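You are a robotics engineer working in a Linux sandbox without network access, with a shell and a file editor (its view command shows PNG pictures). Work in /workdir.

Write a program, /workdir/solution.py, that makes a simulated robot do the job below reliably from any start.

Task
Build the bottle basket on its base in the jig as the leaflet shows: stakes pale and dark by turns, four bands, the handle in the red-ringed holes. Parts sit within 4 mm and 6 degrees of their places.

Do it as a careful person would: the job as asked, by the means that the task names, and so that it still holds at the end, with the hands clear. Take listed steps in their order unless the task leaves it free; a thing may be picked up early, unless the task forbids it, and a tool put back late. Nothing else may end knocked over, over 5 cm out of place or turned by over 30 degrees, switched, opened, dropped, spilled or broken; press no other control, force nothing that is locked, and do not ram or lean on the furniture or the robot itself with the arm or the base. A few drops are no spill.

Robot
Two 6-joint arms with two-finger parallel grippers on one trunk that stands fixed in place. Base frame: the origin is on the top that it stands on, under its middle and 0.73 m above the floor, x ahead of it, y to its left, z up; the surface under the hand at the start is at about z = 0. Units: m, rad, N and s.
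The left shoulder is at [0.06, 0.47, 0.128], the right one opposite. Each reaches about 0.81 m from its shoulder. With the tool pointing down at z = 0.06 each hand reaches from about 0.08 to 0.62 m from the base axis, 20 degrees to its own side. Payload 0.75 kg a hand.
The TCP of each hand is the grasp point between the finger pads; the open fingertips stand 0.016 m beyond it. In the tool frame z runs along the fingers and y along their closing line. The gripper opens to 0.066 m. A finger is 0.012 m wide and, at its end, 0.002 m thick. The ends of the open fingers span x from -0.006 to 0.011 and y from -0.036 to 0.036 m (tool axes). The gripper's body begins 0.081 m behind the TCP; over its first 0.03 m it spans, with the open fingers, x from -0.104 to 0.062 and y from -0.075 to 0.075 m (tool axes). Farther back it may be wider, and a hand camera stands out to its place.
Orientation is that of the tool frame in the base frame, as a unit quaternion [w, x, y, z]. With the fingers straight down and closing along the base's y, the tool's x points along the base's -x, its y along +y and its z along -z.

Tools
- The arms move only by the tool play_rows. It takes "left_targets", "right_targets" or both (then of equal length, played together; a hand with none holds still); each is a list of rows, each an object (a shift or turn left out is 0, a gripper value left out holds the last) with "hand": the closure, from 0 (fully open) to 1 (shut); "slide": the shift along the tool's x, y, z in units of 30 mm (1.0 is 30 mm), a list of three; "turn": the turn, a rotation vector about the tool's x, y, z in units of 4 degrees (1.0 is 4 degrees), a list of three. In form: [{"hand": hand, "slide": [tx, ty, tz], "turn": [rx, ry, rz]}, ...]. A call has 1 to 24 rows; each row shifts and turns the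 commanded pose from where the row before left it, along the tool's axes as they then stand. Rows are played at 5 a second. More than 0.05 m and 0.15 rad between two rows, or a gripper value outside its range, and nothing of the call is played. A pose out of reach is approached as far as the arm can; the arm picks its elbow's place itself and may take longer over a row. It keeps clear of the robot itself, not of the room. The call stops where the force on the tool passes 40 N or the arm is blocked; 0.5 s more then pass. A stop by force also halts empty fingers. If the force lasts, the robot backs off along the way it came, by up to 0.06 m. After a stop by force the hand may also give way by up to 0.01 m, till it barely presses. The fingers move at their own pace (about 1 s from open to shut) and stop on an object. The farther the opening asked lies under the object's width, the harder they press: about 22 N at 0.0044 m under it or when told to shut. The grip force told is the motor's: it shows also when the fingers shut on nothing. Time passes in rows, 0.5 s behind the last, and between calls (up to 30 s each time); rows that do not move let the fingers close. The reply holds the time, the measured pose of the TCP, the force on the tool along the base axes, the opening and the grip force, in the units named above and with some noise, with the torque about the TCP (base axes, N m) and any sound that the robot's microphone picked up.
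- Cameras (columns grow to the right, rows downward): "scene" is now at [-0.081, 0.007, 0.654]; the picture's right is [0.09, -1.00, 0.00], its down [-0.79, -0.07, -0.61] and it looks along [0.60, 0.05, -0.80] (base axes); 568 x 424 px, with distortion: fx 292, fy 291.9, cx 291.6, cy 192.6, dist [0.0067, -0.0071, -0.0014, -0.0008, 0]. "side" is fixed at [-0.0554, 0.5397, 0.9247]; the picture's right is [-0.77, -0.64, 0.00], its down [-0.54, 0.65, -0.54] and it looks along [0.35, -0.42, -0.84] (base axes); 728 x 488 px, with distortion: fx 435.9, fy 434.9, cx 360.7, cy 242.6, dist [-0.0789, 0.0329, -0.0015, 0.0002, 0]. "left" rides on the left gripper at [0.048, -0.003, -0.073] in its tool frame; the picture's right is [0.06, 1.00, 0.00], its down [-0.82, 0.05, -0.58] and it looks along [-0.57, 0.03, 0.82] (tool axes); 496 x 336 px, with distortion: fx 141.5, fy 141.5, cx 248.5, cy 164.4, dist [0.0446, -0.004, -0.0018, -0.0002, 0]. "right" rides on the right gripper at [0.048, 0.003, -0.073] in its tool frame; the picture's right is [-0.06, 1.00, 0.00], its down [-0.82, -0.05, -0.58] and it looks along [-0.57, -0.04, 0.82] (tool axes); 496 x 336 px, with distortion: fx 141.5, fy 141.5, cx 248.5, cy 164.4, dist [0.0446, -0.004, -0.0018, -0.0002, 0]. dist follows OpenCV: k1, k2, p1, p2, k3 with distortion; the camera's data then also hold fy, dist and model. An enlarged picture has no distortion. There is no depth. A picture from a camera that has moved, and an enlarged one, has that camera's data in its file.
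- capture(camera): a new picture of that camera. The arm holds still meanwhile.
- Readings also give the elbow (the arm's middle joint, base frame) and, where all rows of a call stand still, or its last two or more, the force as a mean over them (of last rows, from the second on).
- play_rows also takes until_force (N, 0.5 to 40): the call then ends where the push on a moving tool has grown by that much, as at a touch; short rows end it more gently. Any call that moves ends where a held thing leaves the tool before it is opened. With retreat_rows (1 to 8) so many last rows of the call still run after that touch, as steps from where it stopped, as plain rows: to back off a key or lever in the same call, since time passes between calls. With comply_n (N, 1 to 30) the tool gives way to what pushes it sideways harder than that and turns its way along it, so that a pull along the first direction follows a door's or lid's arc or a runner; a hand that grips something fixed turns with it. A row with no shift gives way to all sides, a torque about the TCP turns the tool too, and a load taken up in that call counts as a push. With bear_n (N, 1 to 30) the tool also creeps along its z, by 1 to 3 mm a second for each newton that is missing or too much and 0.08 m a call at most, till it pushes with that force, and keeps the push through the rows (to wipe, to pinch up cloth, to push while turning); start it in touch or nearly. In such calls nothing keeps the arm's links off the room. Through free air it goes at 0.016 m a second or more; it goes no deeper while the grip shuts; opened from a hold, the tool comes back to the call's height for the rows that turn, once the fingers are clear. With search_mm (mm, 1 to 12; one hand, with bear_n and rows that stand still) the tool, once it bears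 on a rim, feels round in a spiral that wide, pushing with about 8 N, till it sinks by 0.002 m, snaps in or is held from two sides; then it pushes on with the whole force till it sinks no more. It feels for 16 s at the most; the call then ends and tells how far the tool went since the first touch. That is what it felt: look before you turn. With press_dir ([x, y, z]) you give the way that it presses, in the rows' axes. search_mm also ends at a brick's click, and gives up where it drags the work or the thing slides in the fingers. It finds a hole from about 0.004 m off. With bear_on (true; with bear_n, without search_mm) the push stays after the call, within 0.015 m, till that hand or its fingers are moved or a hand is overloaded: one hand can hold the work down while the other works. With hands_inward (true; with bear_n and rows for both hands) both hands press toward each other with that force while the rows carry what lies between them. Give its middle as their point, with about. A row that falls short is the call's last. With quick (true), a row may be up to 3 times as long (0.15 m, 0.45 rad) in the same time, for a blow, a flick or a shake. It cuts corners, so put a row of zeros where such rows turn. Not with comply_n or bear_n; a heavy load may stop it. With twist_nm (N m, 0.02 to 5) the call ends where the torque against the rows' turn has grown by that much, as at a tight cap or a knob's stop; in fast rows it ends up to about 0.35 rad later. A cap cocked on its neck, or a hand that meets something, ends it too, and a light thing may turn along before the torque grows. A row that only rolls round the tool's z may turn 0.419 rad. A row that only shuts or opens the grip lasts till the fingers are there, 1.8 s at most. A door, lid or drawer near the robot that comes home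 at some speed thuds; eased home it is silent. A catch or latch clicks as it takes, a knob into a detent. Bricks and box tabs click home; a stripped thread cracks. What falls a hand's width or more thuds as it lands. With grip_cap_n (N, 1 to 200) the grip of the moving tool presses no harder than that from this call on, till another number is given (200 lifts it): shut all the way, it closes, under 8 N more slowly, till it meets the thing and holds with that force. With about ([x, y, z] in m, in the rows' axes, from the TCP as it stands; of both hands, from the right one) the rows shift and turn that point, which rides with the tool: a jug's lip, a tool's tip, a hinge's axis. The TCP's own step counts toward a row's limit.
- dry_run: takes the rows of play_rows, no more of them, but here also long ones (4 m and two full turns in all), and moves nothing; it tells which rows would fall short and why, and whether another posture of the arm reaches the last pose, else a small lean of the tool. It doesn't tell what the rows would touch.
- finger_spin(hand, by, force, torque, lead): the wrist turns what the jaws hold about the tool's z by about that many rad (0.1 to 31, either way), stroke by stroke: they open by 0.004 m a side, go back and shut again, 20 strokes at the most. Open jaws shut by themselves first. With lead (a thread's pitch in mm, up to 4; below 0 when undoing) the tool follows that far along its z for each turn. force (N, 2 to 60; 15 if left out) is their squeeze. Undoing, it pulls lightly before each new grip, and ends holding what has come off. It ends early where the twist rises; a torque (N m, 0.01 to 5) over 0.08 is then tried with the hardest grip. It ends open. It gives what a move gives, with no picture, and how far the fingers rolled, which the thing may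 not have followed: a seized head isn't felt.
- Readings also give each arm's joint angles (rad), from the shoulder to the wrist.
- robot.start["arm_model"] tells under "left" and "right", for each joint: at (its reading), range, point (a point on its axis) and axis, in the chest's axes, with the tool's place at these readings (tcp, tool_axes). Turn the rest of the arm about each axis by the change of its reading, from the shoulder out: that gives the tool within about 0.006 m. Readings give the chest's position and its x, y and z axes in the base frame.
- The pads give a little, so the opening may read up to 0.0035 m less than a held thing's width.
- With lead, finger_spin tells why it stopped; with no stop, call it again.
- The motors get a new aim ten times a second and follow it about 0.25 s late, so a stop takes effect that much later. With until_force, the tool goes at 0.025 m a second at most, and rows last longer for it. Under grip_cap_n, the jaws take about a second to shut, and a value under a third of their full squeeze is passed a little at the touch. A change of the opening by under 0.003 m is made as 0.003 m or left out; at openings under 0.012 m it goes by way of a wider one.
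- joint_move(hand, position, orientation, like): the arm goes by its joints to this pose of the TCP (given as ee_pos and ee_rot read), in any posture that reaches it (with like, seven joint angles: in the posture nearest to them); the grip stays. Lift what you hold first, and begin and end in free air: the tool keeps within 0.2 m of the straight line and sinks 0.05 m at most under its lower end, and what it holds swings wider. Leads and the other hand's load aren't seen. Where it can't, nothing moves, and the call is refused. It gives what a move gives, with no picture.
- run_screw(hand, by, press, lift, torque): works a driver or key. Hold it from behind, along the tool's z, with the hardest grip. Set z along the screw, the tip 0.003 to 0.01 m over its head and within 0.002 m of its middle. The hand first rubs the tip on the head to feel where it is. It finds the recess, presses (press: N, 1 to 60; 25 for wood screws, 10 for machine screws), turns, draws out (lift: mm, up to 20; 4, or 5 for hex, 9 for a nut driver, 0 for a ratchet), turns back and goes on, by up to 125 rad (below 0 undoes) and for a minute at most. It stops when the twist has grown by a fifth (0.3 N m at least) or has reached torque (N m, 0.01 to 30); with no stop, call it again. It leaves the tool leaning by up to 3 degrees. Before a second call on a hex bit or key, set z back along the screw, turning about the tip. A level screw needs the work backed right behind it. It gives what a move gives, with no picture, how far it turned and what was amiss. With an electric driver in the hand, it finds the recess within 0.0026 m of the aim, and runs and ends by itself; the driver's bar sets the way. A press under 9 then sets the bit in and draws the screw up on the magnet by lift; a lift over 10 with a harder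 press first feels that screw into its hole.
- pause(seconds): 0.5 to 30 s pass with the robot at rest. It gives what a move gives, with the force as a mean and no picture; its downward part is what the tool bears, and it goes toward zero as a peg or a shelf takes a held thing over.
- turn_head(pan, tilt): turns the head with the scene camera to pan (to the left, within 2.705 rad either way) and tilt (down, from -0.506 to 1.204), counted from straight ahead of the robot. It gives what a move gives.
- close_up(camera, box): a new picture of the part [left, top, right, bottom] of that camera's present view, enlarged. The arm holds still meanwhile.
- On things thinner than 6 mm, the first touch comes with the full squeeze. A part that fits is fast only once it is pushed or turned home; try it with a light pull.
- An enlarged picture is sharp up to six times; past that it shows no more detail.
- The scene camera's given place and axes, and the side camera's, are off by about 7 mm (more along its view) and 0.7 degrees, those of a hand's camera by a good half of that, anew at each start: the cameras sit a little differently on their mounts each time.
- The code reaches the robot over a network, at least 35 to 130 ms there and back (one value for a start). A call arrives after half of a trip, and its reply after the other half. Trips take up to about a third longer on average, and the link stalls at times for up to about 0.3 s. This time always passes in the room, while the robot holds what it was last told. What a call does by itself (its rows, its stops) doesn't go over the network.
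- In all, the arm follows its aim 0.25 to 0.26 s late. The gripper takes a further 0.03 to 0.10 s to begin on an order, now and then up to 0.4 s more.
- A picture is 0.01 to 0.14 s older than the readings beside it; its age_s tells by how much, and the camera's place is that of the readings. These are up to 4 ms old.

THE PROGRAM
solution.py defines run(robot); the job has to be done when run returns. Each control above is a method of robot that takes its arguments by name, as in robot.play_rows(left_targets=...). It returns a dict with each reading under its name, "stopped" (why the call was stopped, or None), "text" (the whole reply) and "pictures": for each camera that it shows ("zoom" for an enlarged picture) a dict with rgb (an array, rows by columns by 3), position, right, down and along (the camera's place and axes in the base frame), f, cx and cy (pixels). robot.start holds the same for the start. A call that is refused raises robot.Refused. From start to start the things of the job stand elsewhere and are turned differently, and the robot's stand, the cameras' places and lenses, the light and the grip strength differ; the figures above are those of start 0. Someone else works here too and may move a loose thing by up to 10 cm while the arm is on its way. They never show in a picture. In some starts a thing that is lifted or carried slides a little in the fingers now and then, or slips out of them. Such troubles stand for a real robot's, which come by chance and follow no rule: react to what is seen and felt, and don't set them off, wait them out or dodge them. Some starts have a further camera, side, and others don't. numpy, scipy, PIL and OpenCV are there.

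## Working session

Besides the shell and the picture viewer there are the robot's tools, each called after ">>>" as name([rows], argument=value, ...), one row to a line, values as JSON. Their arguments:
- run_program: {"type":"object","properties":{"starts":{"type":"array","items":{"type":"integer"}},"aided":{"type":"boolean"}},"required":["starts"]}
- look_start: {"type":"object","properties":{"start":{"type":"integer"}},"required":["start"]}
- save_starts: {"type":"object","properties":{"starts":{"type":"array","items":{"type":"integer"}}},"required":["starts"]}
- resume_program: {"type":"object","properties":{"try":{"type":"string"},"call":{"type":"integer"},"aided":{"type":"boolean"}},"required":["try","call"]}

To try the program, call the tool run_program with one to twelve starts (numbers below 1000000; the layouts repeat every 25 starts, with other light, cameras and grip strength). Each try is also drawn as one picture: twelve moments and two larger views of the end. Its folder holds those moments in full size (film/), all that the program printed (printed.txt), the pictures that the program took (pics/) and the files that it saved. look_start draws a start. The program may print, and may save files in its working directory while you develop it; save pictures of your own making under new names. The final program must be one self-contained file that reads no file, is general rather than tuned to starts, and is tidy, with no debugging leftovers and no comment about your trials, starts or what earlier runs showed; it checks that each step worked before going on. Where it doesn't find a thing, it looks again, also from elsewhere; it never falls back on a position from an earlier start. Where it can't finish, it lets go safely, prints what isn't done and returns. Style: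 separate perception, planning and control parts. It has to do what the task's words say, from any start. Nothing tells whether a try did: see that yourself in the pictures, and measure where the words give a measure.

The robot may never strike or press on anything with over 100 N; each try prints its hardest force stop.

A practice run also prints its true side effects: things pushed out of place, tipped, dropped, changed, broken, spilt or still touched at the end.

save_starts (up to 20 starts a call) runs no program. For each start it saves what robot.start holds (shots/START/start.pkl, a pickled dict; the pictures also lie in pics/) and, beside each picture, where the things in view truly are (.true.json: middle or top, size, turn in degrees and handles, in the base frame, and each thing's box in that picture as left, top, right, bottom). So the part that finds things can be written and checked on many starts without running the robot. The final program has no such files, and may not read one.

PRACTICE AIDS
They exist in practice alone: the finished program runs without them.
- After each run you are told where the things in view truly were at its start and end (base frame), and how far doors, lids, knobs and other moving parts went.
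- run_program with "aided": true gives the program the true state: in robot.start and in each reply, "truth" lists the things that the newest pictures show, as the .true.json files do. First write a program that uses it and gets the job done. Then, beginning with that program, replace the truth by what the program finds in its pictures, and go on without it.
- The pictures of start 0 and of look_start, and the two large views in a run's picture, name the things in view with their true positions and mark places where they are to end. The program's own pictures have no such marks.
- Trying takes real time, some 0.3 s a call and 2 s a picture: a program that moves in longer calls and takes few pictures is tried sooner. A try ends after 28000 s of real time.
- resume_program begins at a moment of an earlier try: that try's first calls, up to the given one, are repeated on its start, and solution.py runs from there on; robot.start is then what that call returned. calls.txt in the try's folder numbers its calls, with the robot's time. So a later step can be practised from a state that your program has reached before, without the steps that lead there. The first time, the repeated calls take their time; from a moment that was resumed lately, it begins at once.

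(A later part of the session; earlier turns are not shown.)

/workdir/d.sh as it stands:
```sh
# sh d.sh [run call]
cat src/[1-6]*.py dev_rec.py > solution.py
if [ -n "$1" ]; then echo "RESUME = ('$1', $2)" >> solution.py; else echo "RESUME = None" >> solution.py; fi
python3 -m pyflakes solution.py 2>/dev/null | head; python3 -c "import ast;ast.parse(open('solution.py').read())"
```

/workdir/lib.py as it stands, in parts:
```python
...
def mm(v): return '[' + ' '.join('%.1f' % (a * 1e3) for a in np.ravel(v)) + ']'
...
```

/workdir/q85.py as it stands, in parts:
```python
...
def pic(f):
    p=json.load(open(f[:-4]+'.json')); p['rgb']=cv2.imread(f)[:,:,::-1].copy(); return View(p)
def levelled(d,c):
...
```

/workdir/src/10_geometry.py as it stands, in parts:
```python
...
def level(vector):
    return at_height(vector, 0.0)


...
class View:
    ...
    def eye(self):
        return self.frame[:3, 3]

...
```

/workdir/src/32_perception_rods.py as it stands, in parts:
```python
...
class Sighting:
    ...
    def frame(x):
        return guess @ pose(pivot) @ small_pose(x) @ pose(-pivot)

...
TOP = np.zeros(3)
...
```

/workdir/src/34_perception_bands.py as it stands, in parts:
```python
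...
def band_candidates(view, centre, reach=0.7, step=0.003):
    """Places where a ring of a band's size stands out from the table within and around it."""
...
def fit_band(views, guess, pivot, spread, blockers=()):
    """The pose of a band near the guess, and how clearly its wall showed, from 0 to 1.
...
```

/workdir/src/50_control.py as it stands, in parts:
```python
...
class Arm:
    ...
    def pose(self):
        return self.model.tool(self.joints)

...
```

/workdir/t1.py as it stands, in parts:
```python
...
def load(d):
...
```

```bash
cd /workdir; cat src/40_planning.py
```

```text
# ======================================================================================
# Planning
# ======================================================================================

FINGER_END = 0.016              # beyond the TCP
FULL_OPENING = 0.066
WRIST_REACH = 0.598             # from the shoulder
ELBOW_RADIUS = 0.063
POST_FRONT = 0.03               # of the head's post: an arm can cross over only ahead of it


def box_surface(low, high, spacing):
    ticks = [np.linspace(a, b, int(np.ceil((b - a) / spacing)) + 1) for a, b in zip(low, high)]
    points = np.stack(np.meshgrid(*ticks, indexing="ij"), axis=-1).reshape(-1, 3)
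    return points[(np.isclose(points, low) | np.isclose(points, high)).any(1)]


def finger_surface():
    """Points on the finger that lies towards +y, with the gripper shut."""
    rings = []
    for back in np.arange(0, 0.081, 0.004):
        half_width = 0.007 + 0.32 * min(back, 0.07)
        z = FINGER_END - back
        rings.append(box_surface((-half_width, 0.04 * back, z),
                                 (half_width, min(0.002 + 0.38 * back, 0.023), z + 1e-4), 0.005)[::2])
    return np.vstack(rings)


FINGER = finger_surface()
GRIPPER_BODY = np.vstack([
    box_surface((-0.036, -0.078, -0.112), (0.032, 0.078, -0.072), 0.01),        # rail
    box_surface((-0.036, -0.032, -0.210), (0.032, 0.032, -0.112), 0.012),       # motor
    box_surface((0.020, -0.011, -0.092), (0.064, 0.011, -0.070), 0.008),        # camera
    box_surface((-0.125, -0.030, -0.150), (-0.036, 0.030, -0.095), 0.015)])     # bracket


def gripper_surface(opening):
    finger = FINGER + (0, opening / 2, 0)
    return np.vstack([finger, finger * (1, -1, 1), GRIPPER_BODY])


def pillar(centre, radius, top):
    """An obstacle: an upright cylinder that stands on the table."""
    return (centre[0], centre[1], radius, top)


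def clearance(points, pillars):
    """The least gap between points and pillars."""
    pillars = np.reshape(pillars, (-1, 4))
    aside = np.linalg.norm(points[:, None, :2] - pillars[:, :2], axis=-1) - pillars[:, 2]
    return float(np.maximum(aside, points[:, 2:] - pillars[:, 3]).min(initial=1.0))


def sight_gap(eye, target, pillars):
    """How far beside an upright target the other rods appear, at the target's distance."""
    pillars = np.reshape(pillars, (-1, 4))
    ahead = level(target - eye)
    others = level(pillars[pillars[:, 2] <= STAKE_RADIUS, :3] - eye)
    depth = others @ unit(ahead) / np.linalg.norm(ahead)
    beside = np.abs(others @ np.cross(UP, unit(ahead)))
    gaps = (beside - STAKE_RADIUS) / np.maximum(depth, 1e-3) - STAKE_RADIUS
    return float(gaps[(depth > 0.15) & (depth < 1.7)].min(initial=1.0))


class Scene:
    """What is known of the things on the table."""

    def __init__(self, shoulders):
        self.shoulders = shoulders
        self.table = None           # its least and greatest coordinates
        self.base = None
        self.racks = {}             # by shade: the places of the holes
        self.racked = {}            # by shade: which of them still hold a stake
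        self.block = None           # the places of the handle's feet in its block
        self.handle = None          # its frame, unless a hand holds it
        self.stakes = set()         # the holes of the base that are filled
        self.loose_bands = []       # colour and middle of each band on the table
        self.layers = 0             # how many bands are on the basket

    def stake_pillars(self):
        return [pillar(self.base.holes[index], STAKE_RADIUS, STAKE_TOP) for index in self.stakes]

    def pillars(self):
        found = [pillar((0, 0), 0.052, 0.07), pillar((-0.01, 0), 0.04, 1.0)]        # the head's post
        for shoulder in self.shoulders:
            found += [pillar(shoulder, 0.118, 0.03), pillar(shoulder, 0.075, 0.2)]
        if self.base is None:
            return found
        found += [pillar(self.base.centre, JIG_RADIUS, BASE_TOP), *self.stake_pillars(),
                  pillar(self.base.centre, BAND_OUTSIDE, BASE_TOP + self.layers * BAND_HEIGHT)]
        for shade, places in self.racks.items():
            found += [pillar(place, 0.022, RACK_TOP) for place in places]
            found += [pillar(places[k], STAKE_RADIUS, RACK_FLOOR + STAKE_LENGTH) for k in self.racked[shade]]
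        if self.block is not None:
            found += [pillar(place, 0.024, BLOCK_TOP) for place in np.linspace(*self.block, 5)]
        if self.handle is not None:
            found += [pillar(p, 0.006, p[2] + 0.008) for p in apply(self.handle, arch(0, 180, 15))]
        return found + [pillar(middle, BAND_OUTSIDE, BAND_HEIGHT) for _, middle in self.loose_bands]


class Reach:
    """The postures that an arm may use."""

    def __init__(self, model):
        self.model = model
        self.kinematics = model.kinematics
        self.shoulder = model.kinematics.shoulder
        self.elbow_room = 0.035     # how far the elbow may stand out sideways beyond the shoulder

    def keep_within(self, table):
        """Lets the elbow use the room up to the table's side, where a wall may stand."""
        side = max(corner[1] * np.sign(self.shoulder[1]) for corner in table)
        self.elbow_room = max(self.elbow_room, side - abs(self.shoulder[1]) - ELBOW_RADIUS)

    def facing(self, point):
        return bearing(point - self.shoulder)

    def allows(self, joints, spare=False):
        """Whether a posture may be used. One that is only planned so far must have room to spare."""
        points, _, _ = self.kinematics.skeleton(joints)
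        low, high = self.kinematics.limits.T
        elbow, wrist = (points[[2, 4], 1] - self.shoulder[1]) * np.sign(self.shoulder[1])
        angles = np.r_[joints - low, high - joints, joints[4] - 0.15, 1.6 - abs(joints[3])]
        lengths = (max(self.elbow_room, wrist) - elbow, WRIST_REACH - np.linalg.norm(points[4] - self.shoulder))
        return bool(angles.min() > (0.1 if spare else 0.02) and min(lengths) > (0.012 if spare else 0.0))

    def posture(self, target, spare=False):
        """The joint angles, with the elbow up and the wrist bent down, for a tool pose, or None."""
        wrist = apply(target, (0, 0, -0.2))
        if np.linalg.norm(wrist - self.shoulder) > WRIST_REACH + 0.01:
            return None
        seed = np.array([0.0, 0.1, 1.4, 0.0, 1.2, 0.0])
        tool = self.kinematics.forward(seed)
        seed[0] = wrapped(self.facing(wrist) - self.facing(tool[:3, 3])) * self.kinematics.axes[0, 2]
        tool = self.kinematics.forward(seed)
        across = tool[:3, :3].T @ target[:3, 1]
        seed[5] = np.arctan2(-across[0], across[1])
        joints = self.model.joints_for(target, seed)
        return joints if joints is not None and self.allows(joints, spare) else None

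    def reaches(self, target, lifts=(0.0,), spare=True):
        return all(self.posture(shifted(target, lift * UP), spare) is not None for lift in lifts)

    def raised(self, joints, rise):
        """A posture with the tool higher: straight up if that is possible, else by the shoulder."""
        straight = self.model.joints_for(shifted(self.model.tool(joints), rise * UP), joints)
        if straight is not None and self.allows(straight):
            return straight
        swung = joints + np.eye(6)[1] * rise / self.kinematics.jacobian(joints)[0][2, 1]
        return swung if self.allows(swung) else joints

    def between(self, start, goal, step=0.035):
        """Postures on the joints' shortest way, with the tool about a step apart."""
        change = inverse(self.model.tool(start)) @ self.model.tool(goal)
        count = int(max(np.linalg.norm(change[:3, 3]), np.linalg.norm(turn_vector(change)) / 4) / step) + 1
        return list(np.linspace(start, goal, count + 1)[1:])

    def route(self, start, goal, shape, pillars):
        """Postures to the goal, high enough that points of the tool keep clear of the pillars."""
        def gap(postures):
            return min(clearance(apply(self.model.tool(joints), shape), pillars) for joints in postures)

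        needed = min(0.02, gap([start, goal]) - 0.002)
        routes = [self.between(start, goal)]
        for rise in (0.03, 0.06, 0.1, 0.15):
            if gap(routes[-1]) >= needed:
                return routes[-1]
            corners = [start, self.raised(start, rise), self.raised(goal, rise), goal]
            routes.append([joints for leg in zip(corners, corners[1:]) for joints in self.between(*leg)])
        best = max(routes, key=gap)
        return best if gap(best) > min(needed, 0.004) else None


SWIVELS = np.radians([0, 8, -8, 16, -16, 24, -24, 32, -32, 40, -40])
SURVEY_VIEWS = [                # swivel, lean, aim ahead (degrees), aim aside, height of the camera
    (0, 35, 5, 0.0, 0.31), (30, 30, 5, 0.3, 0.29), (-30, 30, 5, -0.3, 0.29),
    (0, 15, 15, 0.0, 0.27), (45, 20, 10, -0.3, 0.25), (-45, 20, 10, 0.3, 0.25),
    (0, 45, -2, 0.0, 0.24), (20, 40, 0, -0.4, 0.24), (-20, 40, 0, 0.4, 0.24),
    (-55, 12, 20, 0.4, 0.27), (55, 12, 20, -0.4, 0.27)]


def parking_pose(reach):
    azimuth = -0.17 * np.sign(reach.shoulder[1])
    return pose(at_height(reach.shoulder + 0.35 * heading(azimuth), 0.31), leaning(azimuth, 0.4))


def viewing_pose(reach, point, view, pillars):
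    """A free tool pose from which the hand's camera sees a point much as described, or None."""
    swivel, lean, ahead, aside, height = view
    for more in range(0, 25, 5):
        axes = leaning(reach.facing(point) + np.radians(swivel), np.radians(lean + more))
        ray = axes @ (-np.tan(np.radians(ahead - more / 2)), aside, 1.0)
        eye = point + ray * (height - point[2]) / ray[2]
        target = pose(eye - axes @ reach.model.camera_seat[:3, 3], axes)
        if clearance(apply(target, gripper_surface(FULL_OPENING)), pillars) > 0.03 and reach.reaches(target):
            return target
    return None


def rod_hold(lean, height, azimuth=0.0):
    """The tool's pose, in a part's frame, when it pinches the part's upright rod at a height."""
    axes = leaning(azimuth, lean)
    return pose(height * UP - 0.006 * axes[:, 2], axes)


def stake_stance(reach, top, hold, opening, pillars, lift, sighted=False, spare=True):
    """The best way to turn the frame of a stake with its top here, and a score; or None."""
    best = None
    for swivel in SWIVELS:
        frame = pose(top, turn((reach.facing(top) + swivel) * UP))
        tool = frame @ hold
        gap = clearance(apply(tool, gripper_surface(opening)), pillars)
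        sight = sight_gap(apply(tool, reach.model.seat()[:3, 3]), top, pillars) if sighted else 0.0
        score = 2 * min(gap, 0.006) + 0.5 * min(sight, 0.008) - 0.003 * abs(swivel)
        if (best is None or score > best[0]) and reach.reaches(tool, (0, lift), spare):
            best = (score, frame)
    return best


def stance_at_hole(reach, hole, hold, pillars, spare=True):
    return stake_stance(reach, at_height(hole, STAKE_TOP + 0.005), hold, 0.014, pillars, 0.025, spare=spare)


def plan_stake(reach, top, hole, pillars):
    """A hold that suits both the rack and the hole, and the stake's frame at the rack; or None.

    The less the hand leans, the better its camera sees the stake's tip.
    """
    others, plans = [p for p in pillars if p != pillar(top, STAKE_RADIUS, top[2])], []
    for lean in np.radians([25, 28, 31, 34, 37, 40]):
        hold = rod_hold(lean, -0.010)
        pick = stake_stance(reach, top, hold, 0.020, others, 0.04, sighted=True)
        place = pick and stance_at_hole(reach, hole, hold, others)
        if place:
            plans.append((pick[0] + place[0] - 0.008 * lean, hold, pick[1]))
    return max(plans, key=lambda plan: plan[0])[1:] if plans else None


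def plan_top_hold(reach, top, pillars):
    """A score, a shallow hold on a stake that stands among others, and the stake's frame; or None."""
    plans = []
    for lean in np.radians([0, 10, 20, 30, 40]):
        hold = rod_hold(lean, 0.0)
        stance = stake_stance(reach, top, hold, 0.016, pillars, 0.03)
        if stance:
            plans.append((stance[0] - 0.004 * lean, hold, stance[1]))
    return max(plans, key=lambda plan: plan[0], default=None)


def carrying_pose(reach, frame, held, height):
    """The tool pose that has a stake's tip at a height, leant if it must be; or None."""
    tip = pose(at_height(apply(frame, TIP), height), frame[:3, :3])
    for lean in np.radians([*range(0, 41, 5), -5, -10, -15]):
        tool = tip @ pose(rotation=turn([0, -lean, 0])) @ pose(-TIP) @ inverse(held)
        if reach.reaches(tool):
            return tool
    return None


@dataclass
class BandPlan:
    hold: np.ndarray            # the tool's pose in the band's frame
    pinch: np.ndarray           # the pinched point of the wall
    pick: np.ndarray            # the band's frame where it is taken
    place: np.ndarray           # and where it is let go


def band_holds(reach):
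    """The tool's poses in a band's frame, each with the pinched point, the handiest first."""
    inward = -np.sign(reach.shoulder[1])
    for side, lean in itertools.product((inward, -inward), np.radians([6, 12, 18, 24, 30, 36])):
        pinch, axes = np.array([0, -side * BAND_RADIUS, 0.019]), leaning(0, lean)
        yield pose(pinch - (FINGER_END - 0.006) * axes[:, 2], axes), pinch


def band_round_stakes(reach, scene, hold):
    """A band's frame as low round the stakes as the fingers can go at a red hole, or None."""
    fingers, stakes = apply(hold, gripper_surface(0.009)), scene.stake_pillars()
    heights = np.arange(BASE_TOP + scene.layers * BAND_HEIGHT + 0.002, STAKE_TOP - 0.015, 0.002)
    for z, hole, shift in itertools.product(heights, HANDLE_HOLES, (0.0, 0.04, 0.08, 0.12)):
        yaw = bearing(scene.base.holes[hole] - scene.base.centre) - np.sign(hold[1, 3]) * (np.pi / 2 + shift)
        frame = pose(at_height(scene.base.centre, z), turn(yaw * UP))
        if np.cos(yaw - reach.facing(scene.base.centre)) > 0 and clearance(apply(frame, fingers), stakes) > 0.001 \
                and reach.reaches(frame @ hold, (STAKE_TOP + 0.03 - z, 0)):
            return frame
    return None


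def band_on_table(reach, middle, hold, pillars):
    """The best way to turn the frame of a band that lies here, for the hand to get at it; or None."""
    stances = []
    for swivel in np.radians(np.arange(-110, 111, 10)):
        frame = pose(middle, turn((reach.facing(middle) + swivel) * UP))
        tool = frame @ hold
        gap = clearance(apply(tool, gripper_surface(0.03)), pillars)
        room = np.linalg.norm(level(tool[:3, 3] - reach.shoulder))
        stances.append((3 * min(gap, 0.025) + min(room, 0.3) - 0.02 * abs(swivel), gap, frame))
    for _, gap, frame in sorted(stances, key=lambda stance: -stance[0]):
        if gap > 0.001 and reach.reaches(frame @ hold, (0, 0.06, STAKE_TOP + 0.025)):
            return frame
    return None


def plan_band(reach, scene, middle, spot=None):
    """How this arm can take the band that lies here round the stakes, or to a spot on the table; or None."""
    pillars = scene.pillars()
    for hold, pinch in band_holds(reach):
        pick = band_on_table(reach, middle, hold, pillars)
        if pick is not None:
            place = band_round_stakes(reach, scene, hold) if spot is None else band_on_table(reach, spot, hold, pillars)
            if place is not None:
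                return BandPlan(hold, pinch, pick, place)
    return None


def plan_relay(first, second, scene, middle):
    """Plans for one arm to take a band to a free spot, and for the other to go on from there; or None."""
    pillars, (low, high) = scene.pillars(), scene.table
    low = np.maximum(low, (POST_FRONT, -np.inf, 0.0))
    spots = [spot for spot in level_grid(level(scene.base.centre), 0.3, 0.02).reshape(-1, 3)
             if min(clearance(spot[None], pillars), *(spot - low)[:2], *(high - spot)[:2]) > BAND_OUTSIDE + 0.012]
    spots.sort(key=lambda spot: max(np.linalg.norm(spot - reach.shoulder) for reach in (first, second)))
    for spot in spots[:12]:
        there = plan_band(first, scene, middle, spot)
        onward = there and plan_band(second, scene, spot)
        if onward:
            return there, onward
    return None


def plan_nudge(reach, point, direction, pillars):
    """A pose of the open hand from which one closing finger sweeps up to a point; or None."""
    for lean, sign in itertools.product(np.radians([0, 8, 16, 24, 32]), (1, -1)):
        azimuth = bearing(direction) + sign * np.pi / 2
        axes = leaning(azimuth, lean)
        tool = pose(point + 0.021 * direction - (FINGER_END - 0.003) * axes[:, 2], axes)
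        if np.cos(azimuth - reach.facing(point)) > -0.2 \
                and clearance(apply(tool, gripper_surface(FULL_OPENING)), pillars) > 0.004 \
                and reach.reaches(tool, (0, STAKE_TOP + 0.025 - point[2])):
            return tool
    return None


def plan_handle(reach, scene, standing):
    """A hold on the standing handle's first leg, and the handle's frame in the basket; or None."""
    plans = []
    for hole, lean, azimuth in itertools.product(HANDLE_HOLES, (28, 33, 38, 43), (-45, -35, -25, 25, 35, 45)):
        foot = scene.base.holes[hole]
        seat = pose(at_height(foot, HOLE_FLOOR + LEG_LENGTH), turn(bearing(scene.base.centre - foot) * UP))
        hold = rod_hold(np.radians(lean), 0.002, np.radians(azimuth))
        swivels = [wrapped(bearing(frame[:3, 0]) + np.radians(azimuth) - reach.facing(frame[:3, 3]))
                   for frame in (seat, standing)]
        cost = abs(np.degrees(swivels[0])) + 0.3 * abs(np.degrees(swivels[1])) + 2 * lean + abs(abs(azimuth) - 35)
        plans.append((cost, hold, seat))
    for _, hold, seat in sorted(plans, key=lambda plan: plan[0]):
        if reach.reaches(seat @ hold, (STAKE_LENGTH + 0.012, 0)) and reach.reaches(standing @ hold, (0, 0.14)):
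            return hold, seat
    return None


def plan_crown_hold(reach, seat):
    """A pose in which the fingers close across the top of the seated handle, or None."""
    for lean, half_turn in itertools.product(np.radians([0, 10, 20, 30, 40]), (0, np.pi)):
        axes = leaning(bearing(seat[:3, 0]) + half_turn, lean)
        tool = pose(apply(seat, CROWN) - 0.008 * axes[:, 2], axes)
        if np.cos(bearing(-axes[:, 0]) - reach.facing(tool[:3, 3])) > -0.2 and reach.reaches(tool, (0, 0.04)):
            return tool
    return None
```

```bash
cd /workdir; ls runs | tail -30; ls runs/*191* | head; cat q90.py; cat q92.py; cat dev_rec.py
```

```text
049_start152
049_start154
049_start156
049_start157
049_start159
049_start161
049_start163
049_start165
049_start167
049_start168
049_start170
049_start171
050_start141
050_start147
050_start149
050_start157
050_start161
050_start170
051_start175
051_start177
051_start180
051_start182
051_start184
051_start186
051_start190
051_start191
051_start193
051_start195
051_start197
051_start198
calls.txt
film
film.png
pics
printed.txt
solution.py
import sys,glob,os,cv2,numpy as np
from lib import sheet,label
d,a,b=sys.argv[1],int(sys.argv[2]),int(sys.argv[3]); step=int(sys.argv[4]) if len(sys.argv)>4 else 1
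fs=sorted(glob.glob(f'runs/{d}/pics/*.png'),key=lambda p:int(os.path.basename(p).split('_')[0]))
fs=[f for f in fs if a<=int(os.path.basename(f).split('_')[0])<=b and 'zoom' in f][::step]
print(len(fs),[int(os.path.basename(f).split('_')[0]) for f in fs])
cols=6 if len(fs)>12 else 4
sheet([label(cv2.resize(cv2.imread(f)[:,:,::-1],(1560//cols,1100//cols),interpolation=cv2.INTER_AREA),os.path.basename(f).split('_')[0]) for f in fs[:36]],cols)
from q85 import *
base,vs=levelled('runs/051_start182',(355,60)); ims=[]
for n,v in vs:
    if n in (683,687,700):
        z=STAKE_TOP+(0.028 if n==683 else 0.022 if n==687 else -0.014); g=pose(at_height(base.centre,z)); pin=np.array([0,0.065,0.019]); res=[]
        for a in np.radians([-24,-18,-12,-6,0,6,12]):
          for r in np.radians([-8,0,8]):
            b,sc=fit_band([v],g@pose(pin)@pose(rotation=turn([r,a,0]))@pose(-pin),pin,(0.003,0.002,0.003,0.05,0.04,0.06)); res.append((sc,b))
        res.sort(key=lambda r:-r[0]); sc,b=res[0]
        print(n,mm(b[:3,3]-g[:3,3]),np.degrees(turn_vector(b)).round(1),np.round([r[0] for r in res[:8]],2),'top of lower rim %.1f'%(1e3*(apply(b,band_wall(24,0.0))[:,2].max()-STAKE_TOP)), 'pinch',mm(apply(b,pin)-apply(g,pin)))
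        im=v.picture['rgb'].copy(); dots(im,v,apply(b,band_wall(48,0.0)),(255,0,0),1.5); dots(im,v,apply(b,band_wall(48,0.024)),(0,255,255),1.5); ims.append(label(im,str(n)))
sheet(ims,3,w=520)


# ---- development only ----
import pickle as _pickle, traceback as _tb, copy as _copy
np.set_printoptions(precision=4, suppress=True, linewidth=160)
class _Recorder:
    def __init__(s, robot):
        s._r = robot; s.start = robot.start; s.Refused = robot.Refused; s.log = []
    def __getattr__(s, name):
        def call(**k):
            try: r = getattr(s._r, name)(**k)
            except s.Refused as e:
                s.log.append((name, k, {'refused': str(e)})); raise
            c = dict(r); c['pictures'] = {n: {a: b for a, b in p.items() if a != 'rgb'} for n, p in r.get('pictures', {}).items()}
            s.log.append((name, k, c)); return r
        return call
_run = run
_REC = [None]; _JOB = [None]; _STATES = {}; _BASE = [0]
def _load():
    st = _pickle.load(open('/workdir/runs/%s/states.pkl' % RESUME[0], 'rb')); return st['start'], st['states'][RESUME[1]]
def run(robot):
    replaying = getattr(robot, 'replaying', 0) is True
    rec = _REC[0] = robot if replaying else _Recorder(robot)
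    real = rec.start
    if RESUME: rec.start = _load()[0]; _BASE[0] = RESUME[1]
    try: _run(rec)
    finally:
        if not replaying:
            _pickle.dump((real, rec.log), open('rec.pkl', 'wb')); _pickle.dump(dict(start=rec.start, states=_STATES), open('states.pkl', 'wb'))
            print('\n' + ' '.join('%s=%d' % kv for kv in _COUNT.items()), 'calls', ncall())
def checkpoint():
    job = _JOB[0]; shop = job.shop; sc = dict(vars(shop.scene)); sc['base'] = (sc['base'].centre, sc['base'].angle)
    _STATES[ncall()] = _copy.deepcopy(dict(scene=sc, corr=shop.head.correction, lens=dict(shop.head.lens.picture, rgb=np.zeros((shop.head.lens.height, shop.head.lens.width, 0))), left=len(job.steps), middle=shop.middle, target=shop.head.target,
        arms=[(a.model.values, a.model.weight, a.aim, a.sag, a.sightings, a.model.middle) for a in shop.arms]))
def restore(job):
    _JOB[0] = job
    if not RESUME: return
    st = _load()[1]; shop = job.shop; shop.link.call('pause', seconds=0.5)
    vars(shop.scene).update(st['scene']); shop.scene.base = Base(*st['scene']['base']); shop.head.correction = st['corr']; shop.head.lens = View(st['lens']); del job.steps[:len(job.steps) - st['left']]
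    shop.middle = st.get('middle', shop.middle); shop.head.target = st.get('target', shop.middle)
    for a in shop.arms: a.reach.keep_within(shop.scene.table)
    for a, v in zip(shop.arms, st['arms']): a.model.values, a.model.weight, a.aim, a.sag, a.sightings, a.model.middle = (*v, np.zeros(3))[:6]; a.joints = a.read_joints()
def mm(v): return '[' + ' '.join('%.1f' % (a * 1e3) for a in np.ravel(v)) + ']'
def ncall(): return _BASE[0] + len(_REC[0].log)
_COUNT = {}; _NOTES = []
def note(*a, end='\n'):
    def f(x):
        if isinstance(x, (float, np.floating)): return '%.2f' % x
        if isinstance(x, np.ndarray): return '[' + ' '.join('%.2f' % v for v in x.ravel()) + ']'
        return str(x)
    t = ' '.join(map(f, a)); _NOTES.append(t + end)
    for w in ('MISS', 'TROUBLE', 'CAUGHT', 'nudge', 'byhead', 'upright', 'NOREACH', 'UNSEEN', 'crown', 'STOPPED', 'AGAIN'):
        if w in t: _COUNT[w] = _COUNT.get(w, 0) + 1
    if getattr(_REC[0], 'replaying', 0) is True: print(t, end=end)
    else: open('notes.txt', 'a').write(t + end)
def truth_near(link, name, near):
    t = [t for t in link.readings.get('truth', []) if name in t['name']]
    if not t: return None
    t = min(t, key=lambda t: np.linalg.norm(np.array(t['centre']) - near)); return t['centre'], t['tilt']
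FORCE_RELAY = False
FORCE_HEAD = False
FORCE_SHOVE = False
def shove(shop):
    shop.scene.layers += 1; shop.clear_view(); shop.scene.layers -= 1
    d = heading(np.random.default_rng(int(1e6 * shop.link.readings['clock']) % 1000).uniform(-np.pi, np.pi))
    seat = at_height(shop.scene.base.centre, BASE_TOP + 3 * BAND_HEIGHT - 0.006)
    shop.nudge(seat + (BAND_OUTSIDE - 0.005) * d, -d); shop.look_at_basket()
    note("\nSHOVED", d, truth_near(shop.link, "striped", seat), "centre", shop.scene.base.centre)
```

```bash
cd /workdir; cat src/10_geometry.py; cat src/20_calibration.py
```

```text
"""Builds the bottle basket in the leaflet's order: dark stakes, pale stakes, four bands, handle.

The head camera finds the parts. Each arm then learns its own errors by looking at the holes of
the base, and every part is measured in the fingers before it is set down.

Parts of this file: dimensions, geometry, calibration, perception, planning, control, the job.
Poses are 4 x 4 matrices, in metres, in a frame whose z = 0 is the table.
"""
import itertools
from collections import Counter
from contextlib import suppress
from dataclasses import dataclass
from functools import partial
from typing import Callable

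import cv2
import numpy as np
from scipy import ndimage
from scipy.optimize import least_squares
from scipy.spatial.transform import Rotation

# ======================================================================================
# Dimensions of the kit
# ======================================================================================

BASE_TOP = 0.026
BASE_RADIUS = 0.070
HOLE_CIRCLE = 0.058
HOLE_RADIUS = 0.0039
HOLE_PLANE = 0.0253             # where a bore begins, under its chamfer
HOLE_COUNT = 16
HANDLE_HOLES = (0, 8)           # the red-ringed ones
HOLE_FLOOR = 0.010
JIG_RADIUS = 0.125              # to its corners

STAKE_RADIUS = 0.0035           # the handle is made of the same rod
STAKE_LENGTH = 0.126
STAKE_TOP = HOLE_FLOOR + STAKE_LENGTH
STAKE_HOLES = {"dark": (2, 4, 6, 10, 12, 14), "pale": (1, 3, 5, 7, 9, 11, 13, 15)}
TAPER_LENGTH = 0.004
TAPER_WIDTH = 0.0015
RACK_TOP = 0.024
RACK_FLOOR = 0.006
RACK_PITCH = (0.040, 0.034)

BAND_RADIUS = 0.065             # to the middle of the wall
BAND_WALL = 0.003
BAND_OUTSIDE = BAND_RADIUS + BAND_WALL / 2
BAND_HEIGHT = 0.024
BAND_ORDER = ("black", "striped", "striped", "red")

LEG_LENGTH = 0.135              # of the handle, up to its half-round arch
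HANDLE_SPAN = 2 * HOLE_CIRCLE
BLOCK_TOP = 0.034

UP = np.array([0.0, 0.0, 1.0])


# ======================================================================================
# Geometry
# ======================================================================================

def unit(v):
    v = np.asarray(v, float)
    return v / np.linalg.norm(v, axis=-1, keepdims=True)


def turn(vector):
    """The rotation matrix of a rotation vector."""
    return cv2.Rodrigues(np.asarray(vector, float).reshape(3, 1))[0]


def turn_vector(matrix):
    return Rotation.from_matrix(matrix[:3, :3]).as_rotvec()


def pose(position=(0, 0, 0), rotation=None):
    result = np.eye(4)
    result[:3, 3] = position
    if rotation is not None:
        result[:3, :3] = rotation
    return result


def small_pose(six):
    """The pose made of a shift and a rotation vector."""
    return pose(six[:3], turn(six[3:6]))


def inverse(frame):
    return pose(-frame[:3, :3].T @ frame[:3, 3], frame[:3, :3].T)


def apply(frame, points):
    return np.asarray(points, float) @ frame[:3, :3].T + frame[:3, 3]


def shifted(frame, by):
    return pose(frame[:3, 3] + by, frame[:3, :3])


def blend(first, second, share):
    """The pose that lies this share of the way from the first pose to the second."""
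    rotation = first[:3, :3] @ turn(share * turn_vector(first[:3, :3].T @ second[:3, :3]))
    return pose(first[:3, 3] + share * (second[:3, 3] - first[:3, 3]), rotation)


def heading(angle):
    """Level unit vectors at these angles from the x axis."""
    angle = np.asarray(angle, float)
    return np.stack([np.cos(angle), np.sin(angle), np.zeros_like(angle)], axis=-1)


def bearing(vector):
    return float(np.arctan2(vector[1], vector[0]))


def wrapped(angle):
    return (angle + np.pi) % (2 * np.pi) - np.pi


def at_height(points, z):
    points = np.array(points, float)
    points[..., 2] = z
    return points


def level(vector):
    return at_height(vector, 0.0)


def circle(centre, radius, count=24, start=0.0):
    return np.asarray(centre) + radius * heading(start + np.arange(count) * 2 * np.pi / count)


def leaning(azimuth, lean):
    """Tool axes: fingers down, then leant towards the azimuth, with the camera underneath."""
    return turn(azimuth * UP) @ turn([0, -lean, 0]) @ np.diag([-1.0, 1.0, -1.0])


def segment_distance(points, starts, ends):
    """Distances from points (n) to segments (m), as an n x m array."""
    along = np.atleast_2d(ends) - np.atleast_2d(starts)
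    offset = np.atleast_2d(points)[:, None] - np.atleast_2d(starts)
    share = np.clip((offset * along).sum(-1) / np.maximum((along * along).sum(-1), 1e-12), 0, 1)
    return np.linalg.norm(offset - share[..., None] * along, axis=-1)


SHARPEST_ZOOM = 6


class View:
    """A picture together with its lens and the pose of its camera."""

    def __init__(self, picture, frame=None):
        self.picture = picture
        self.height, self.width = picture["rgb"].shape[:2]
        self.focal = np.array([picture["f"], picture.get("fy", picture["f"])], float)
        self.middle = np.array([picture["cx"], picture["cy"]], float)
        self.distortion = np.asarray(picture.get("dist", np.zeros(5)), float)
        axes = np.stack([picture["right"], picture["down"], picture["along"]], axis=1)
        self.given = pose(picture["position"], Rotation.from_matrix(axes).as_matrix())
        self.frame = self.given if frame is None else frame

    def placed(self, frame):
        return View(self.picture, frame)

    @property
    def eye(self):
        return self.frame[:3, 3]

    def project(self, points, frame=None):
        local = apply(inverse(self.frame if frame is None else frame), points)
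        flat = local[..., :2] / np.maximum(local[..., 2:], 1e-3)
        if self.distortion.any():
            k1, k2, p1, p2, _ = self.distortion
            x, y = flat[..., 0], flat[..., 1]
            r2 = np.minimum(x * x + y * y, 6.0)
            gain = 1 + k1 * r2 + k2 * r2 * r2
            flat = np.stack([x * gain + 2 * p1 * x * y + p2 * (r2 + 2 * x * x),
                             y * gain + 2 * p2 * x * y + p1 * (r2 + 2 * y * y)], axis=-1)
        return flat * self.focal + self.middle

    def shows(self, points, margin=1.0):
        pixels = self.project(points)
        limit = np.array([self.width, self.height]) - 1 - margin
        return ((pixels >= margin) & (pixels <= limit)).all(-1)

    def colours(self, points):
        """The colours seen where these points lie (the border's, outside the picture)."""
        pixels = self.project(points).astype(np.float32)
        rows = pixels.reshape(-1, pixels.shape[-2], 2)
        image = self.picture["rgb"].astype(np.float32)
        parts = [cv2.remap(image, rows[i:i + 30000], None, cv2.INTER_LINEAR,
                           borderMode=cv2.BORDER_REPLICATE) for i in range(0, len(rows), 30000)]
        return np.concatenate(parts).reshape(pixels.shape[:-1] + (3,))

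    def box_around(self, points, margin):
        """A box inside the picture, of the picture's shape, that holds these points and a margin."""
        size = np.array([self.width, self.height], float)
        pixels = self.project(points)
        rim = self.focal * margin / np.linalg.norm(np.asarray(points) - self.eye, axis=1, keepdims=True)
        low, high = np.clip((pixels - rim).min(0), 0, size), np.clip((pixels + rim).max(0), 0, size)
        span = size * np.clip(((high - low) / size).max(), 1 / SHARPEST_ZOOM, 1.0)
        corner = np.clip((low + high - span) / 2, 0, size - span)
        return [float(v) for v in (*corner, *(corner + span))]


def level_grid(centre, half_width, step):
    """Points of a level square, indexed by x and then by y."""
    ticks = np.arange(-round(half_width / step), round(half_width / step) + 1) * step
    x, y = np.meshgrid(ticks, ticks, indexing="ij")
    return np.asarray(centre) + np.stack([x, y, np.zeros_like(x)], axis=-1)


class Kinematics:
    """An arm as its motors read it."""

    JOINTS = [0, 1, 3, 4, 5, 6]     # the third of the seven listed joints does not move

    def __init__(self, model, chest):
        self.rest = np.array(model["at"])[self.JOINTS]
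        self.limits = np.array(model["range"])[self.JOINTS]
        self.points = apply(chest, np.array(model["point"])[self.JOINTS])
        self.axes = unit(np.array(model["axis"])[self.JOINTS]) @ chest[:3, :3].T
        tool_axes = Rotation.from_matrix(np.array(model["tool_axes"]).T).as_matrix()
        self.tool = chest @ pose(model["tcp"], tool_axes)
        self.shoulder = self.points[1]

    def links(self, joints):
        """The motion of each link away from the rest posture."""
        motion, motions = np.eye(4), []
        for point, axis, angle in zip(self.points, self.axes, joints - self.rest):
            rotation = turn(axis * angle)
            motion = motion @ pose(point - rotation @ point, rotation)
            motions.append(motion)
        return np.array(motions)

    def forward(self, joints):
        return self.links(joints)[-1] @ self.tool

    def skeleton(self, joints):
        """Points on the six joint axes, those axes, and the tool pose."""
        links = self.links(joints)
        points = np.einsum("nij,nj->ni", links[:, :3, :3], self.points) + links[:, :3, 3]
        return points, np.einsum("nij,nj->ni", links[:, :3, :3], self.axes), links[-1] @ self.tool

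    def jacobian(self, joints, point=None):
        points, axes, tool = self.skeleton(joints)
        point = tool[:3, 3] if point is None else point
        return np.vstack([np.cross(axes, point - points).T, axes.T]), tool

    def solve(self, target, seed):
        """Joint angles near the seed that reach the target, or None."""
        joints = np.array(seed, float)
        for _ in range(40):
            jacobian, tool = self.jacobian(joints)
            error = np.r_[target[:3, 3] - tool[:3, 3], turn_vector(target[:3, :3] @ tool[:3, :3].T)]
            if np.abs(error).max() < 1e-6:
                return joints
            step = np.linalg.solve(jacobian.T @ jacobian + 1e-6 * np.eye(6), jacobian.T @ error)
            joints += step * min(1.0, 0.4 / np.abs(step).max())
        return None


# ======================================================================================
# Calibration
# ======================================================================================

MARK_NOISE = 0.00015            # of a hole's measured centre


def mark_errors(view, frame, marks, seen):
    """How far the marks lie from where they were seen, in units of the noise."""
    distance = np.linalg.norm(marks - view.eye, axis=1, keepdims=True)
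    error = (view.project(marks, frame) - view.project(seen)) / view.focal * distance / MARK_NOISE
    return softened(error.ravel())


def softened(error):
    """Errors rescaled so that far outliers weigh little in a least-squares fit."""
    return np.sign(error) * np.sqrt(9.0 * np.log1p(error * error / 9.0))


class ArmModel:
    """Where a hand and its camera truly are for given joint readings.

    The unknowns are the joints' zero errors, the sag of shoulder and elbow, the camera's seat
    and the place of the arm's stand. Each picture of known marks refines them.
    """

    PRIOR = np.r_[[0.02] * 3, [0.05] * 3, [0.02] * 2, [0.004] * 3, [0.008] * 3,
                  0.02, 0.02, 0.002, 0.003, 0.003, 0.01]
    PLAY = np.r_[[0.0003] * 3, [0.001] * 3]      # what is left unexplained in any one posture

    def __init__(self, kinematics, camera_seat):
        self.kinematics = kinematics
        self.camera_seat = camera_seat
        self.values = np.zeros(len(self.PRIOR))
        self.weight = np.diag(1 / self.PRIOR)    # square root of the information matrix
        self.play = np.zeros(6)
        self.middle = np.zeros(3)                # of the fingers' gap, which a pinched stake shows

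    def tool(self, joints, values=None, play=None):
        values = self.values if values is None else values
        points = self.kinematics.skeleton(joints)[0]
        levers = np.linalg.norm((points[4] - points[1:3])[:, :2], axis=1)
        bent = joints + values[:6]
        bent[1:3] += values[6:8] * (levers - (0.45, 0.3))
        stand = pose(self.kinematics.shoulder)
        placed = stand @ small_pose(values[14:20]) @ inverse(stand) @ self.kinematics.forward(bent)
        return placed @ small_pose(self.play if play is None else play) @ pose(self.middle)

    def seat(self, values=None):
        """The camera's pose in the tool frame."""
        return pose(-self.middle) @ self.camera_seat @ small_pose((self.values if values is None else values)[8:14])

    def joints_for(self, target, seed):
        """The readings at which the tool is truly at the target, or None."""
        joints = np.array(seed, float)
        for _ in range(3):
            wanted = self.kinematics.forward(joints) @ inverse(self.tool(joints)) @ target
            joints = self.kinematics.solve(wanted, joints)
            if joints is None:
                return None
        return joints

    def learn(self, joints, view, marks, seen, keep=True):
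        """Fits the model to marks seen by the hand camera; returns the corrected view."""
        count = len(self.values)

        def camera(x):
            return self.tool(joints, x[:count], x[count:]) @ self.seat(x[:count])

        def errors(x):
            return np.r_[self.weight @ (x[:count] - self.values), x[count:] / self.PLAY,
                         mark_errors(view, camera(x), marks, seen)]

        fit = least_squares(errors, np.r_[self.values, self.play], x_scale=0.001, max_nfev=30)
        if keep:
            covariance = np.linalg.inv(fit.jac.T @ fit.jac)[:count, :count]
            self.weight = np.linalg.cholesky(np.linalg.inv(covariance)).T
            self.values, self.play = fit.x[:count], fit.x[count:]
        return view.placed(camera(fit.x))


def fit_fixed_camera(view, marks, seen):
    """The view moved so that the marks appear where they were seen."""
    def errors(x):
        return np.r_[x / np.r_[[0.03] * 3, [0.012] * 3],
                     mark_errors(view, view.frame @ small_pose(x), marks, seen)]
    return view.placed(view.frame @ small_pose(least_squares(errors, np.zeros(6), x_scale=0.001).x))
```

```bash
cd /workdir; grep -n -i "stop\|force" runs/051_start191/calls.txt | head; grep -n "" runs/051_start191/calls.txt | sed -n 1,5p; ls runs/051_start191/pics | sed -n '1,6p'; ls runs/051_start191/pics | grep -E '^7[0-2]' | tr '\n' ' '; cat runs/051_start191/printed.txt; awk '$1+0>=700 && $1+0<=730' runs/051_start191/calls.txt | cut -c1-260
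```

```text
1:1 3.0 s play_rows
2:2 5.2 s play_rows
3:3 6.3 s turn_head
4:4 6.4 s capture
5:5 6.5 s capture
000_left.json
000_left.png
000_right.json
000_right.png
000_scene.json
000_scene.png
703_zoom.json 703_zoom.png 704_zoom.json 704_zoom.png 705_scene.json 705_scene.png 706_zoom.json 706_zoom.png 707_zoom.json 707_zoom.png 711_zoom.json 711_zoom.png 720_zoom.json 720_zoom.png 721_scene.json 721_scene.png 722_zoom.json 722_zoom.png 723_zoom.json 723_zoom.png 727_zoom.json 727_zoom.png Trying again, because the right arm was stopped: stopped in row 4 (right hand): the force on the tool passed its limit at 40 N (the readings are from after the stop); the commanded pose is now the measured one.
The basket is built.
700 782.6 s play_rows
701 783.9 s play_rows
702 785.1 s play_rows
703 786.1 s pause
704 786.2 s close_up
705 786.2 s close_up
706 788.1 s play_rows
707 789.1 s play_rows
708 790.7 s play_rows
709 793.7 s play_rows
710 793.8 s close_up
711 793.9 s close_up
712 794.3 s capture
713 794.9 s close_up
714 798.1 s play_rows
715 799.1 s play_rows
716 800.1 s pause
717 800.2 s close_up
718 801.6 s play_rows
719 803.0 s play_rows
720 804.2 s play_rows
721 805.4 s play_rows
722 806.3 s play_rows
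723 807.3 s play_rows
724 808.5 s play_rows
725 809.9 s play_rows
726 811.4 s play_rows
727 814.1 s play_rows
728 814.8 s play_rows
729 815.9 s pause
730 816.0 s close_up
```

```bash
cd /workdir; python3 q90.py 051_start191 704 728
```

```text
8 [704, 706, 707, 711, 720, 722, 723, 727]
```

View /workdir/v/a.png

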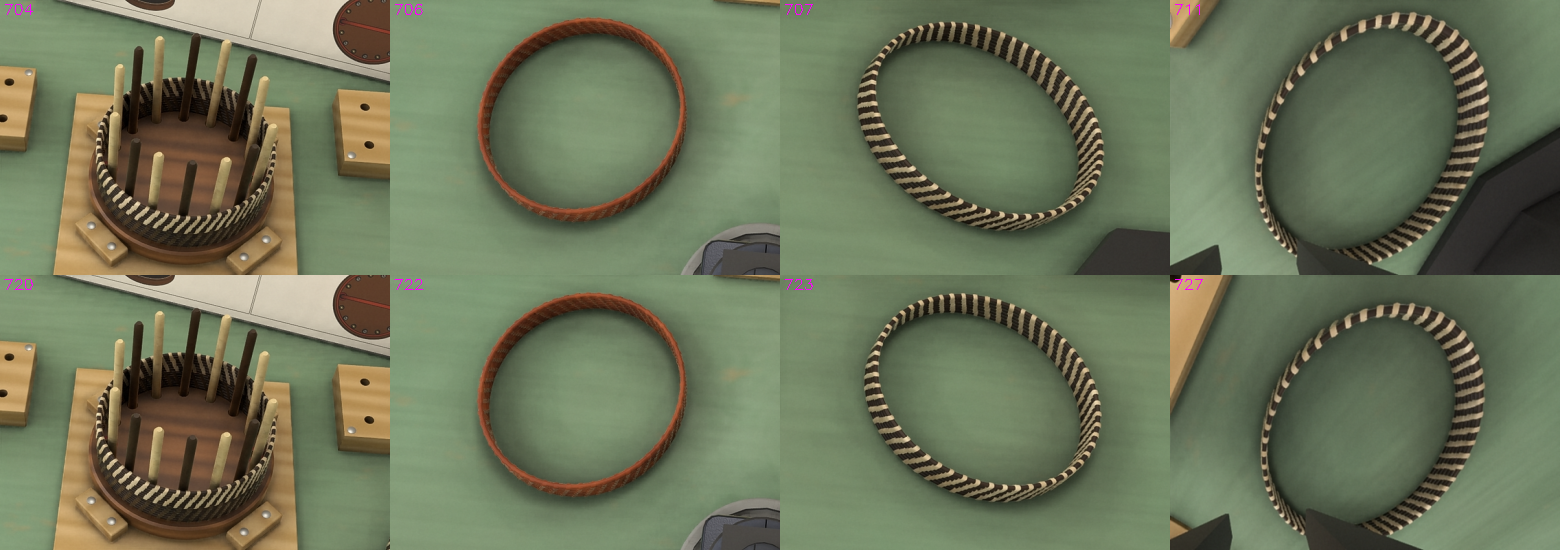

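```bash
cd /workdir; python3 - <<'E'
import glob,os,json
d='runs/051_start191'
calls=[l.split() for l in open(d+'/calls.txt')]
cu=[(int(c[0]),c[1],c[3]) for c in calls if c[3] in('close_up','capture')]
fs=sorted({int(os.path.basename(f).split('_')[0]) for f in glob.glob(d+'/pics/*.png')})[1:]
print(len(cu),len(fs))
for c,f in zip(cu,fs):
    if 690<f<740: print(c,f)
for c in calls[712:760]: print(*c)
for n in (707,711,723,727):
    print(n,json.load(open(glob.glob(f'{d}/pics/{n}_zoom.json')[0])))
E
```

```text
155 155
(645, '718.7', 'close_up') 696
(646, '718.7', 'close_up') 697
(651, '726.6', 'close_up') 703
(652, '726.7', 'close_up') 704
(653, '727.1', 'capture') 705
(654, '727.6', 'close_up') 706
(655, '727.7', 'close_up') 707
(659, '735.5', 'close_up') 711
(668, '750.2', 'close_up') 720
(669, '750.6', 'capture') 721
(670, '751.2', 'close_up') 722
(671, '751.3', 'close_up') 723
(675, '757.5', 'close_up') 727
713 794.9 s close_up
714 798.1 s play_rows
715 799.1 s play_rows
716 800.1 s pause
717 800.2 s close_up
718 801.6 s play_rows
719 803.0 s play_rows
720 804.2 s play_rows
721 805.4 s play_rows
722 806.3 s play_rows
723 807.3 s play_rows
724 808.5 s play_rows
725 809.9 s play_rows
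726 811.4 s play_rows
727 814.1 s play_rows
728 814.8 s play_rows
729 815.9 s pause
730 816.0 s close_up
731 816.0 s close_up
732 816.9 s play_rows
733 817.9 s pause
734 818.0 s close_up
735 818.0 s close_up
736 819.1 s play_rows
737 819.9 s play_rows
738 820.9 s play_rows
739 821.6 s play_rows
740 822.4 s play_rows
741 823.4 s play_rows
742 824.6 s play_rows
743 825.5 s play_rows
744 826.7 s play_rows
745 827.8 s pause
746 827.8 s close_up
747 827.9 s close_up
748 829.4 s play_rows
749 830.8 s play_rows
750 832.1 s play_rows
751 835.2 s play_rows
752 835.2 s close_up
753 835.3 s close_up
754 837.2 s play_rows
755 839.0 s play_rows
756 840.1 s pause
757 840.2 s close_up
758 841.4 s play_rows
759 842.8 s play_rows
760 844.2 s play_rows
707 {'position': [-0.0819, 0.0076, 0.6529], 'right': [0.0968, -0.9953, 0.0], 'down': [-0.8004, -0.0779, -0.5944], 'along': [0.5916, 0.0576, -0.8042], 'f': 1588.4, 'cx': -634.4, 'cy': -188.1, 'age_s': 0.047}
711 {'position': [0.3061, -0.3423, 0.1856], 'right': [-0.6101, -0.7923, -0.0051], 'down': [-0.5992, 0.4572, 0.6572], 'along': [-0.5184, 0.404, -0.7537], 'f': 319.1, 'cx': 111.8, 'cy': 350.5, 'age_s': 0.023}
723 {'position': [-0.0819, 0.0076, 0.6529], 'right': [0.0968, -0.9953, 0.0], 'down': [-0.8004, -0.0779, -0.5944], 'along': [0.5916, 0.0576, -0.8042], 'f': 1599.5, 'cx': -397.1, 'cy': -182.9, 'age_s': 0.032}
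727 {'position': [0.3065, -0.2631, 0.1828], 'right': [-0.7687, -0.6395, 0.008], 'down': [-0.4827, 0.5883, 0.6487], 'along': [-0.4196, 0.4948, -0.761], 'f': 311.7, 'cx': 124.0, 'cy': 341.8, 'age_s': 0.04}
```

```bash
cd /workdir; sed -n 655,680p runs/051_start191/calls.txt; cat > q93.py <<'E'
from q85 import *
import sys
base,vs=levelled('runs/051_start191',(355,60))
print(base.centre)
for n,v in vs:
    if n in (707,723):
        # band position
        best=[]
        for m,s in band_candidates(v,np.array([0.2,-0.28,0]),0.2)[:2]:
            f,sc=fit_band([v],pose(m),TOP,(0.004,0.004,0.0005,0.003,0.003,0.001)); print(n,mm(f[:3,3]),round(sc,2))
E
cat q85.py; python3 q93.py
```

```text
655 727.7 s close_up
656 733.3 s play_rows
657 734.4 s play_rows
658 735.5 s pause
659 735.5 s close_up
660 736.8 s play_rows
661 738.2 s play_rows
662 739.4 s play_rows
663 740.5 s play_rows
664 741.7 s play_rows
665 743.6 s play_rows
666 745.6 s play_rows
667 750.1 s play_rows
668 750.2 s close_up
669 750.6 s capture
670 751.2 s close_up
671 751.3 s close_up
672 755.6 s play_rows
673 756.4 s play_rows
674 757.4 s pause
675 757.5 s close_up
676 758.7 s play_rows
677 760.0 s play_rows
678 761.0 s play_rows
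679 761.9 s play_rows
680 762.9 s play_rows
import sys,os
from lib import *
def pic(f):
    p=json.load(open(f[:-4]+'.json')); p['rgb']=cv2.imread(f)[:,:,::-1].copy(); return View(p)
def levelled(d,c):
    fs=sorted(glob.glob(d+'/pics/*zoom.png'),key=lambda p:int(os.path.basename(p).split('_')[0]))
    base=Base(np.array([c[0]/1e3,c[1]/1e3,BASE_TOP]),np.pi/2); last=pic(fs[-1])
    for f in fs[:6]:
        v=pic(f)
        if np.abs(v.given-last.given).max()>0.003: continue
        ring,score=match_hole_ring(v,base.centre,[np.pi/2])
        marks,seen=locate_holes(v,base.holes,ring,0.005)
        if len(marks)>=12: corr=inverse(v.given)@fit_fixed_camera(v,marks,seen).frame; break
    out=[]
    for f in fs:
        v=pic(f)
        if np.abs(v.given-last.given).max()<0.003: out.append((int(os.path.basename(f).split('_')[0]),v.placed(v.given@corr)))
    return base,out
if __name__=='__main__':
    base,vs=levelled('runs/049_start157',(355,60))
    ims=[]
    for n,v in vs:
        if n<600 or not v.shows(base.centre[None]+0.06*UP).all(): continue
        r=[]
        for layer in range(4):
            top=pose(at_height(base.centre,BASE_TOP+layer*BAND_HEIGHT))
            b,sc=fit_band([v],top,TOP,(0.004,0.004,0.0003,0.003,0.003,0.001))
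            r.append('%s %.2f'%(mm((b[:3,3]-top[:3,3])[:2]),sc))
        print(n,int(v.focal[0]),' | '.join(r))
        ims.append(label(v.picture['rgb'].copy(),str(n)))
    sheet(ims[-30:],6,'/workdir/v/a157.png',w=284)Traceback (most recent call last):
  File "/workdir/q93.py", line 3, in <module>
    base,vs=levelled('runs/051_start191',(355,60))
            ~~~~~~~~^^^^^^^^^^^^^^^^^^^^^^^^^^^^^^
  File "/workdir/q85.py", line 17, in levelled
    if np.abs(v.given-last.given).max()<0.003: out.append((int(os.path.basename(f).split('_')[0]),v.placed(v.given@corr)))
                                                                                                                   ^^^^
UnboundLocalError: cannot access local variable 'corr' where it is not associated with a value
```

```bash
cd /workdir; cat > q93.py <<'E'
from q85 import *
d='runs/051_start191'
for n in (707,723):
    v=pic(f'{d}/pics/{n}_zoom.png')
    c=v.eye+ (0-v.eye[2])/ (r:=v.frame[:3,:3]@np.r_[(np.array([v.width,v.height])/2-v.middle)/v.focal,1])[2]*r
    f,sc=fit_band([v],pose(level(c)),TOP,(0.01,0.01,0.0005,0.003,0.003,0.001)); print(n,mm(f[:3,3]),round(sc,2))
for n in (711,727):
    v=pic(f'{d}/pics/{n}_zoom.png')
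    # tool pose from camera: left/right seat
    seat=np.array([0.048,0.003,-0.073]); ax=np.array([[-0.06,1,0],[-0.82,-0.05,-0.58],[-0.57,-0.04,0.82]]).T
    R=v.given[:3,:3]@np.linalg.inv(ax); tcp=v.eye-R@seat
    print(n,'tcp',mm(tcp),R.round(2).tolist())
E
python3 q93.py; ls runs/051_start191/film; for s in 186 190 177; do cat runs/051_start$s/printed.txt; done
```

```text
707 [229.7 -356.9 1.0] 0.56
723 [225.5 -256.4 -0.0] 0.52
711 tcp [261.9 -308.3 118.2] [[0.83, -0.56, -0.09], [-0.55, -0.83, 0.07], [-0.1, -0.01, -0.99]]
727 tcp [270.6 -221.4 114.8] [[0.68, -0.73, -0.07], [-0.72, -0.68, 0.07], [-0.09, 0.0, -0.99]]
00_0s.png
01_16s.png
02_63s.png
03_111s.png
04_173s.png
05_268s.png
06_434s.png
07_535s.png
08_641s.png
09_727s.png
10_837s.png
11_1015s.png
Trying again, because the striped band was not gripped.
The basket is built.
Trying again, because the black band was not gripped.
The basket is built.
Trying again, because the red band has slipped from the fingers.
The basket is built.
```

```bash
cd /workdir; sh d.sh; cat nt.sh; tail -3 solution.py
```

```text
# sh nt.sh run from count width
sed -E -e 's/racked \[[^]]*\] \[[^]]*\] [0-9.]* op [0-9.]* //' -e 's/\([0-9]+ [0-9.]+\) //g' -e 's/held \[[-0-9.]+ [-0-9.]+ [-0-9.]+ ([-0-9.]+ [-0-9.]+ [-0-9.]+)\] \[[-0-9.]+ [-0-9.]+ [-0-9.]+\] [0-9.]+ /h[\1] /g' -e 's/AGAIN //g' -e 's/ \[0\.[0-9]+\]//' runs/$1/notes.txt | grep -A${3:-30} -m1 "$2" | cut -c1-${4:-230}
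    shop.nudge(seat + (BAND_OUTSIDE - 0.005) * d, -d); shop.look_at_basket()
    note("\nSHOVED", d, truth_near(shop.link, "striped", seat), "centre", shop.scene.base.centre)
RESUME = None
```

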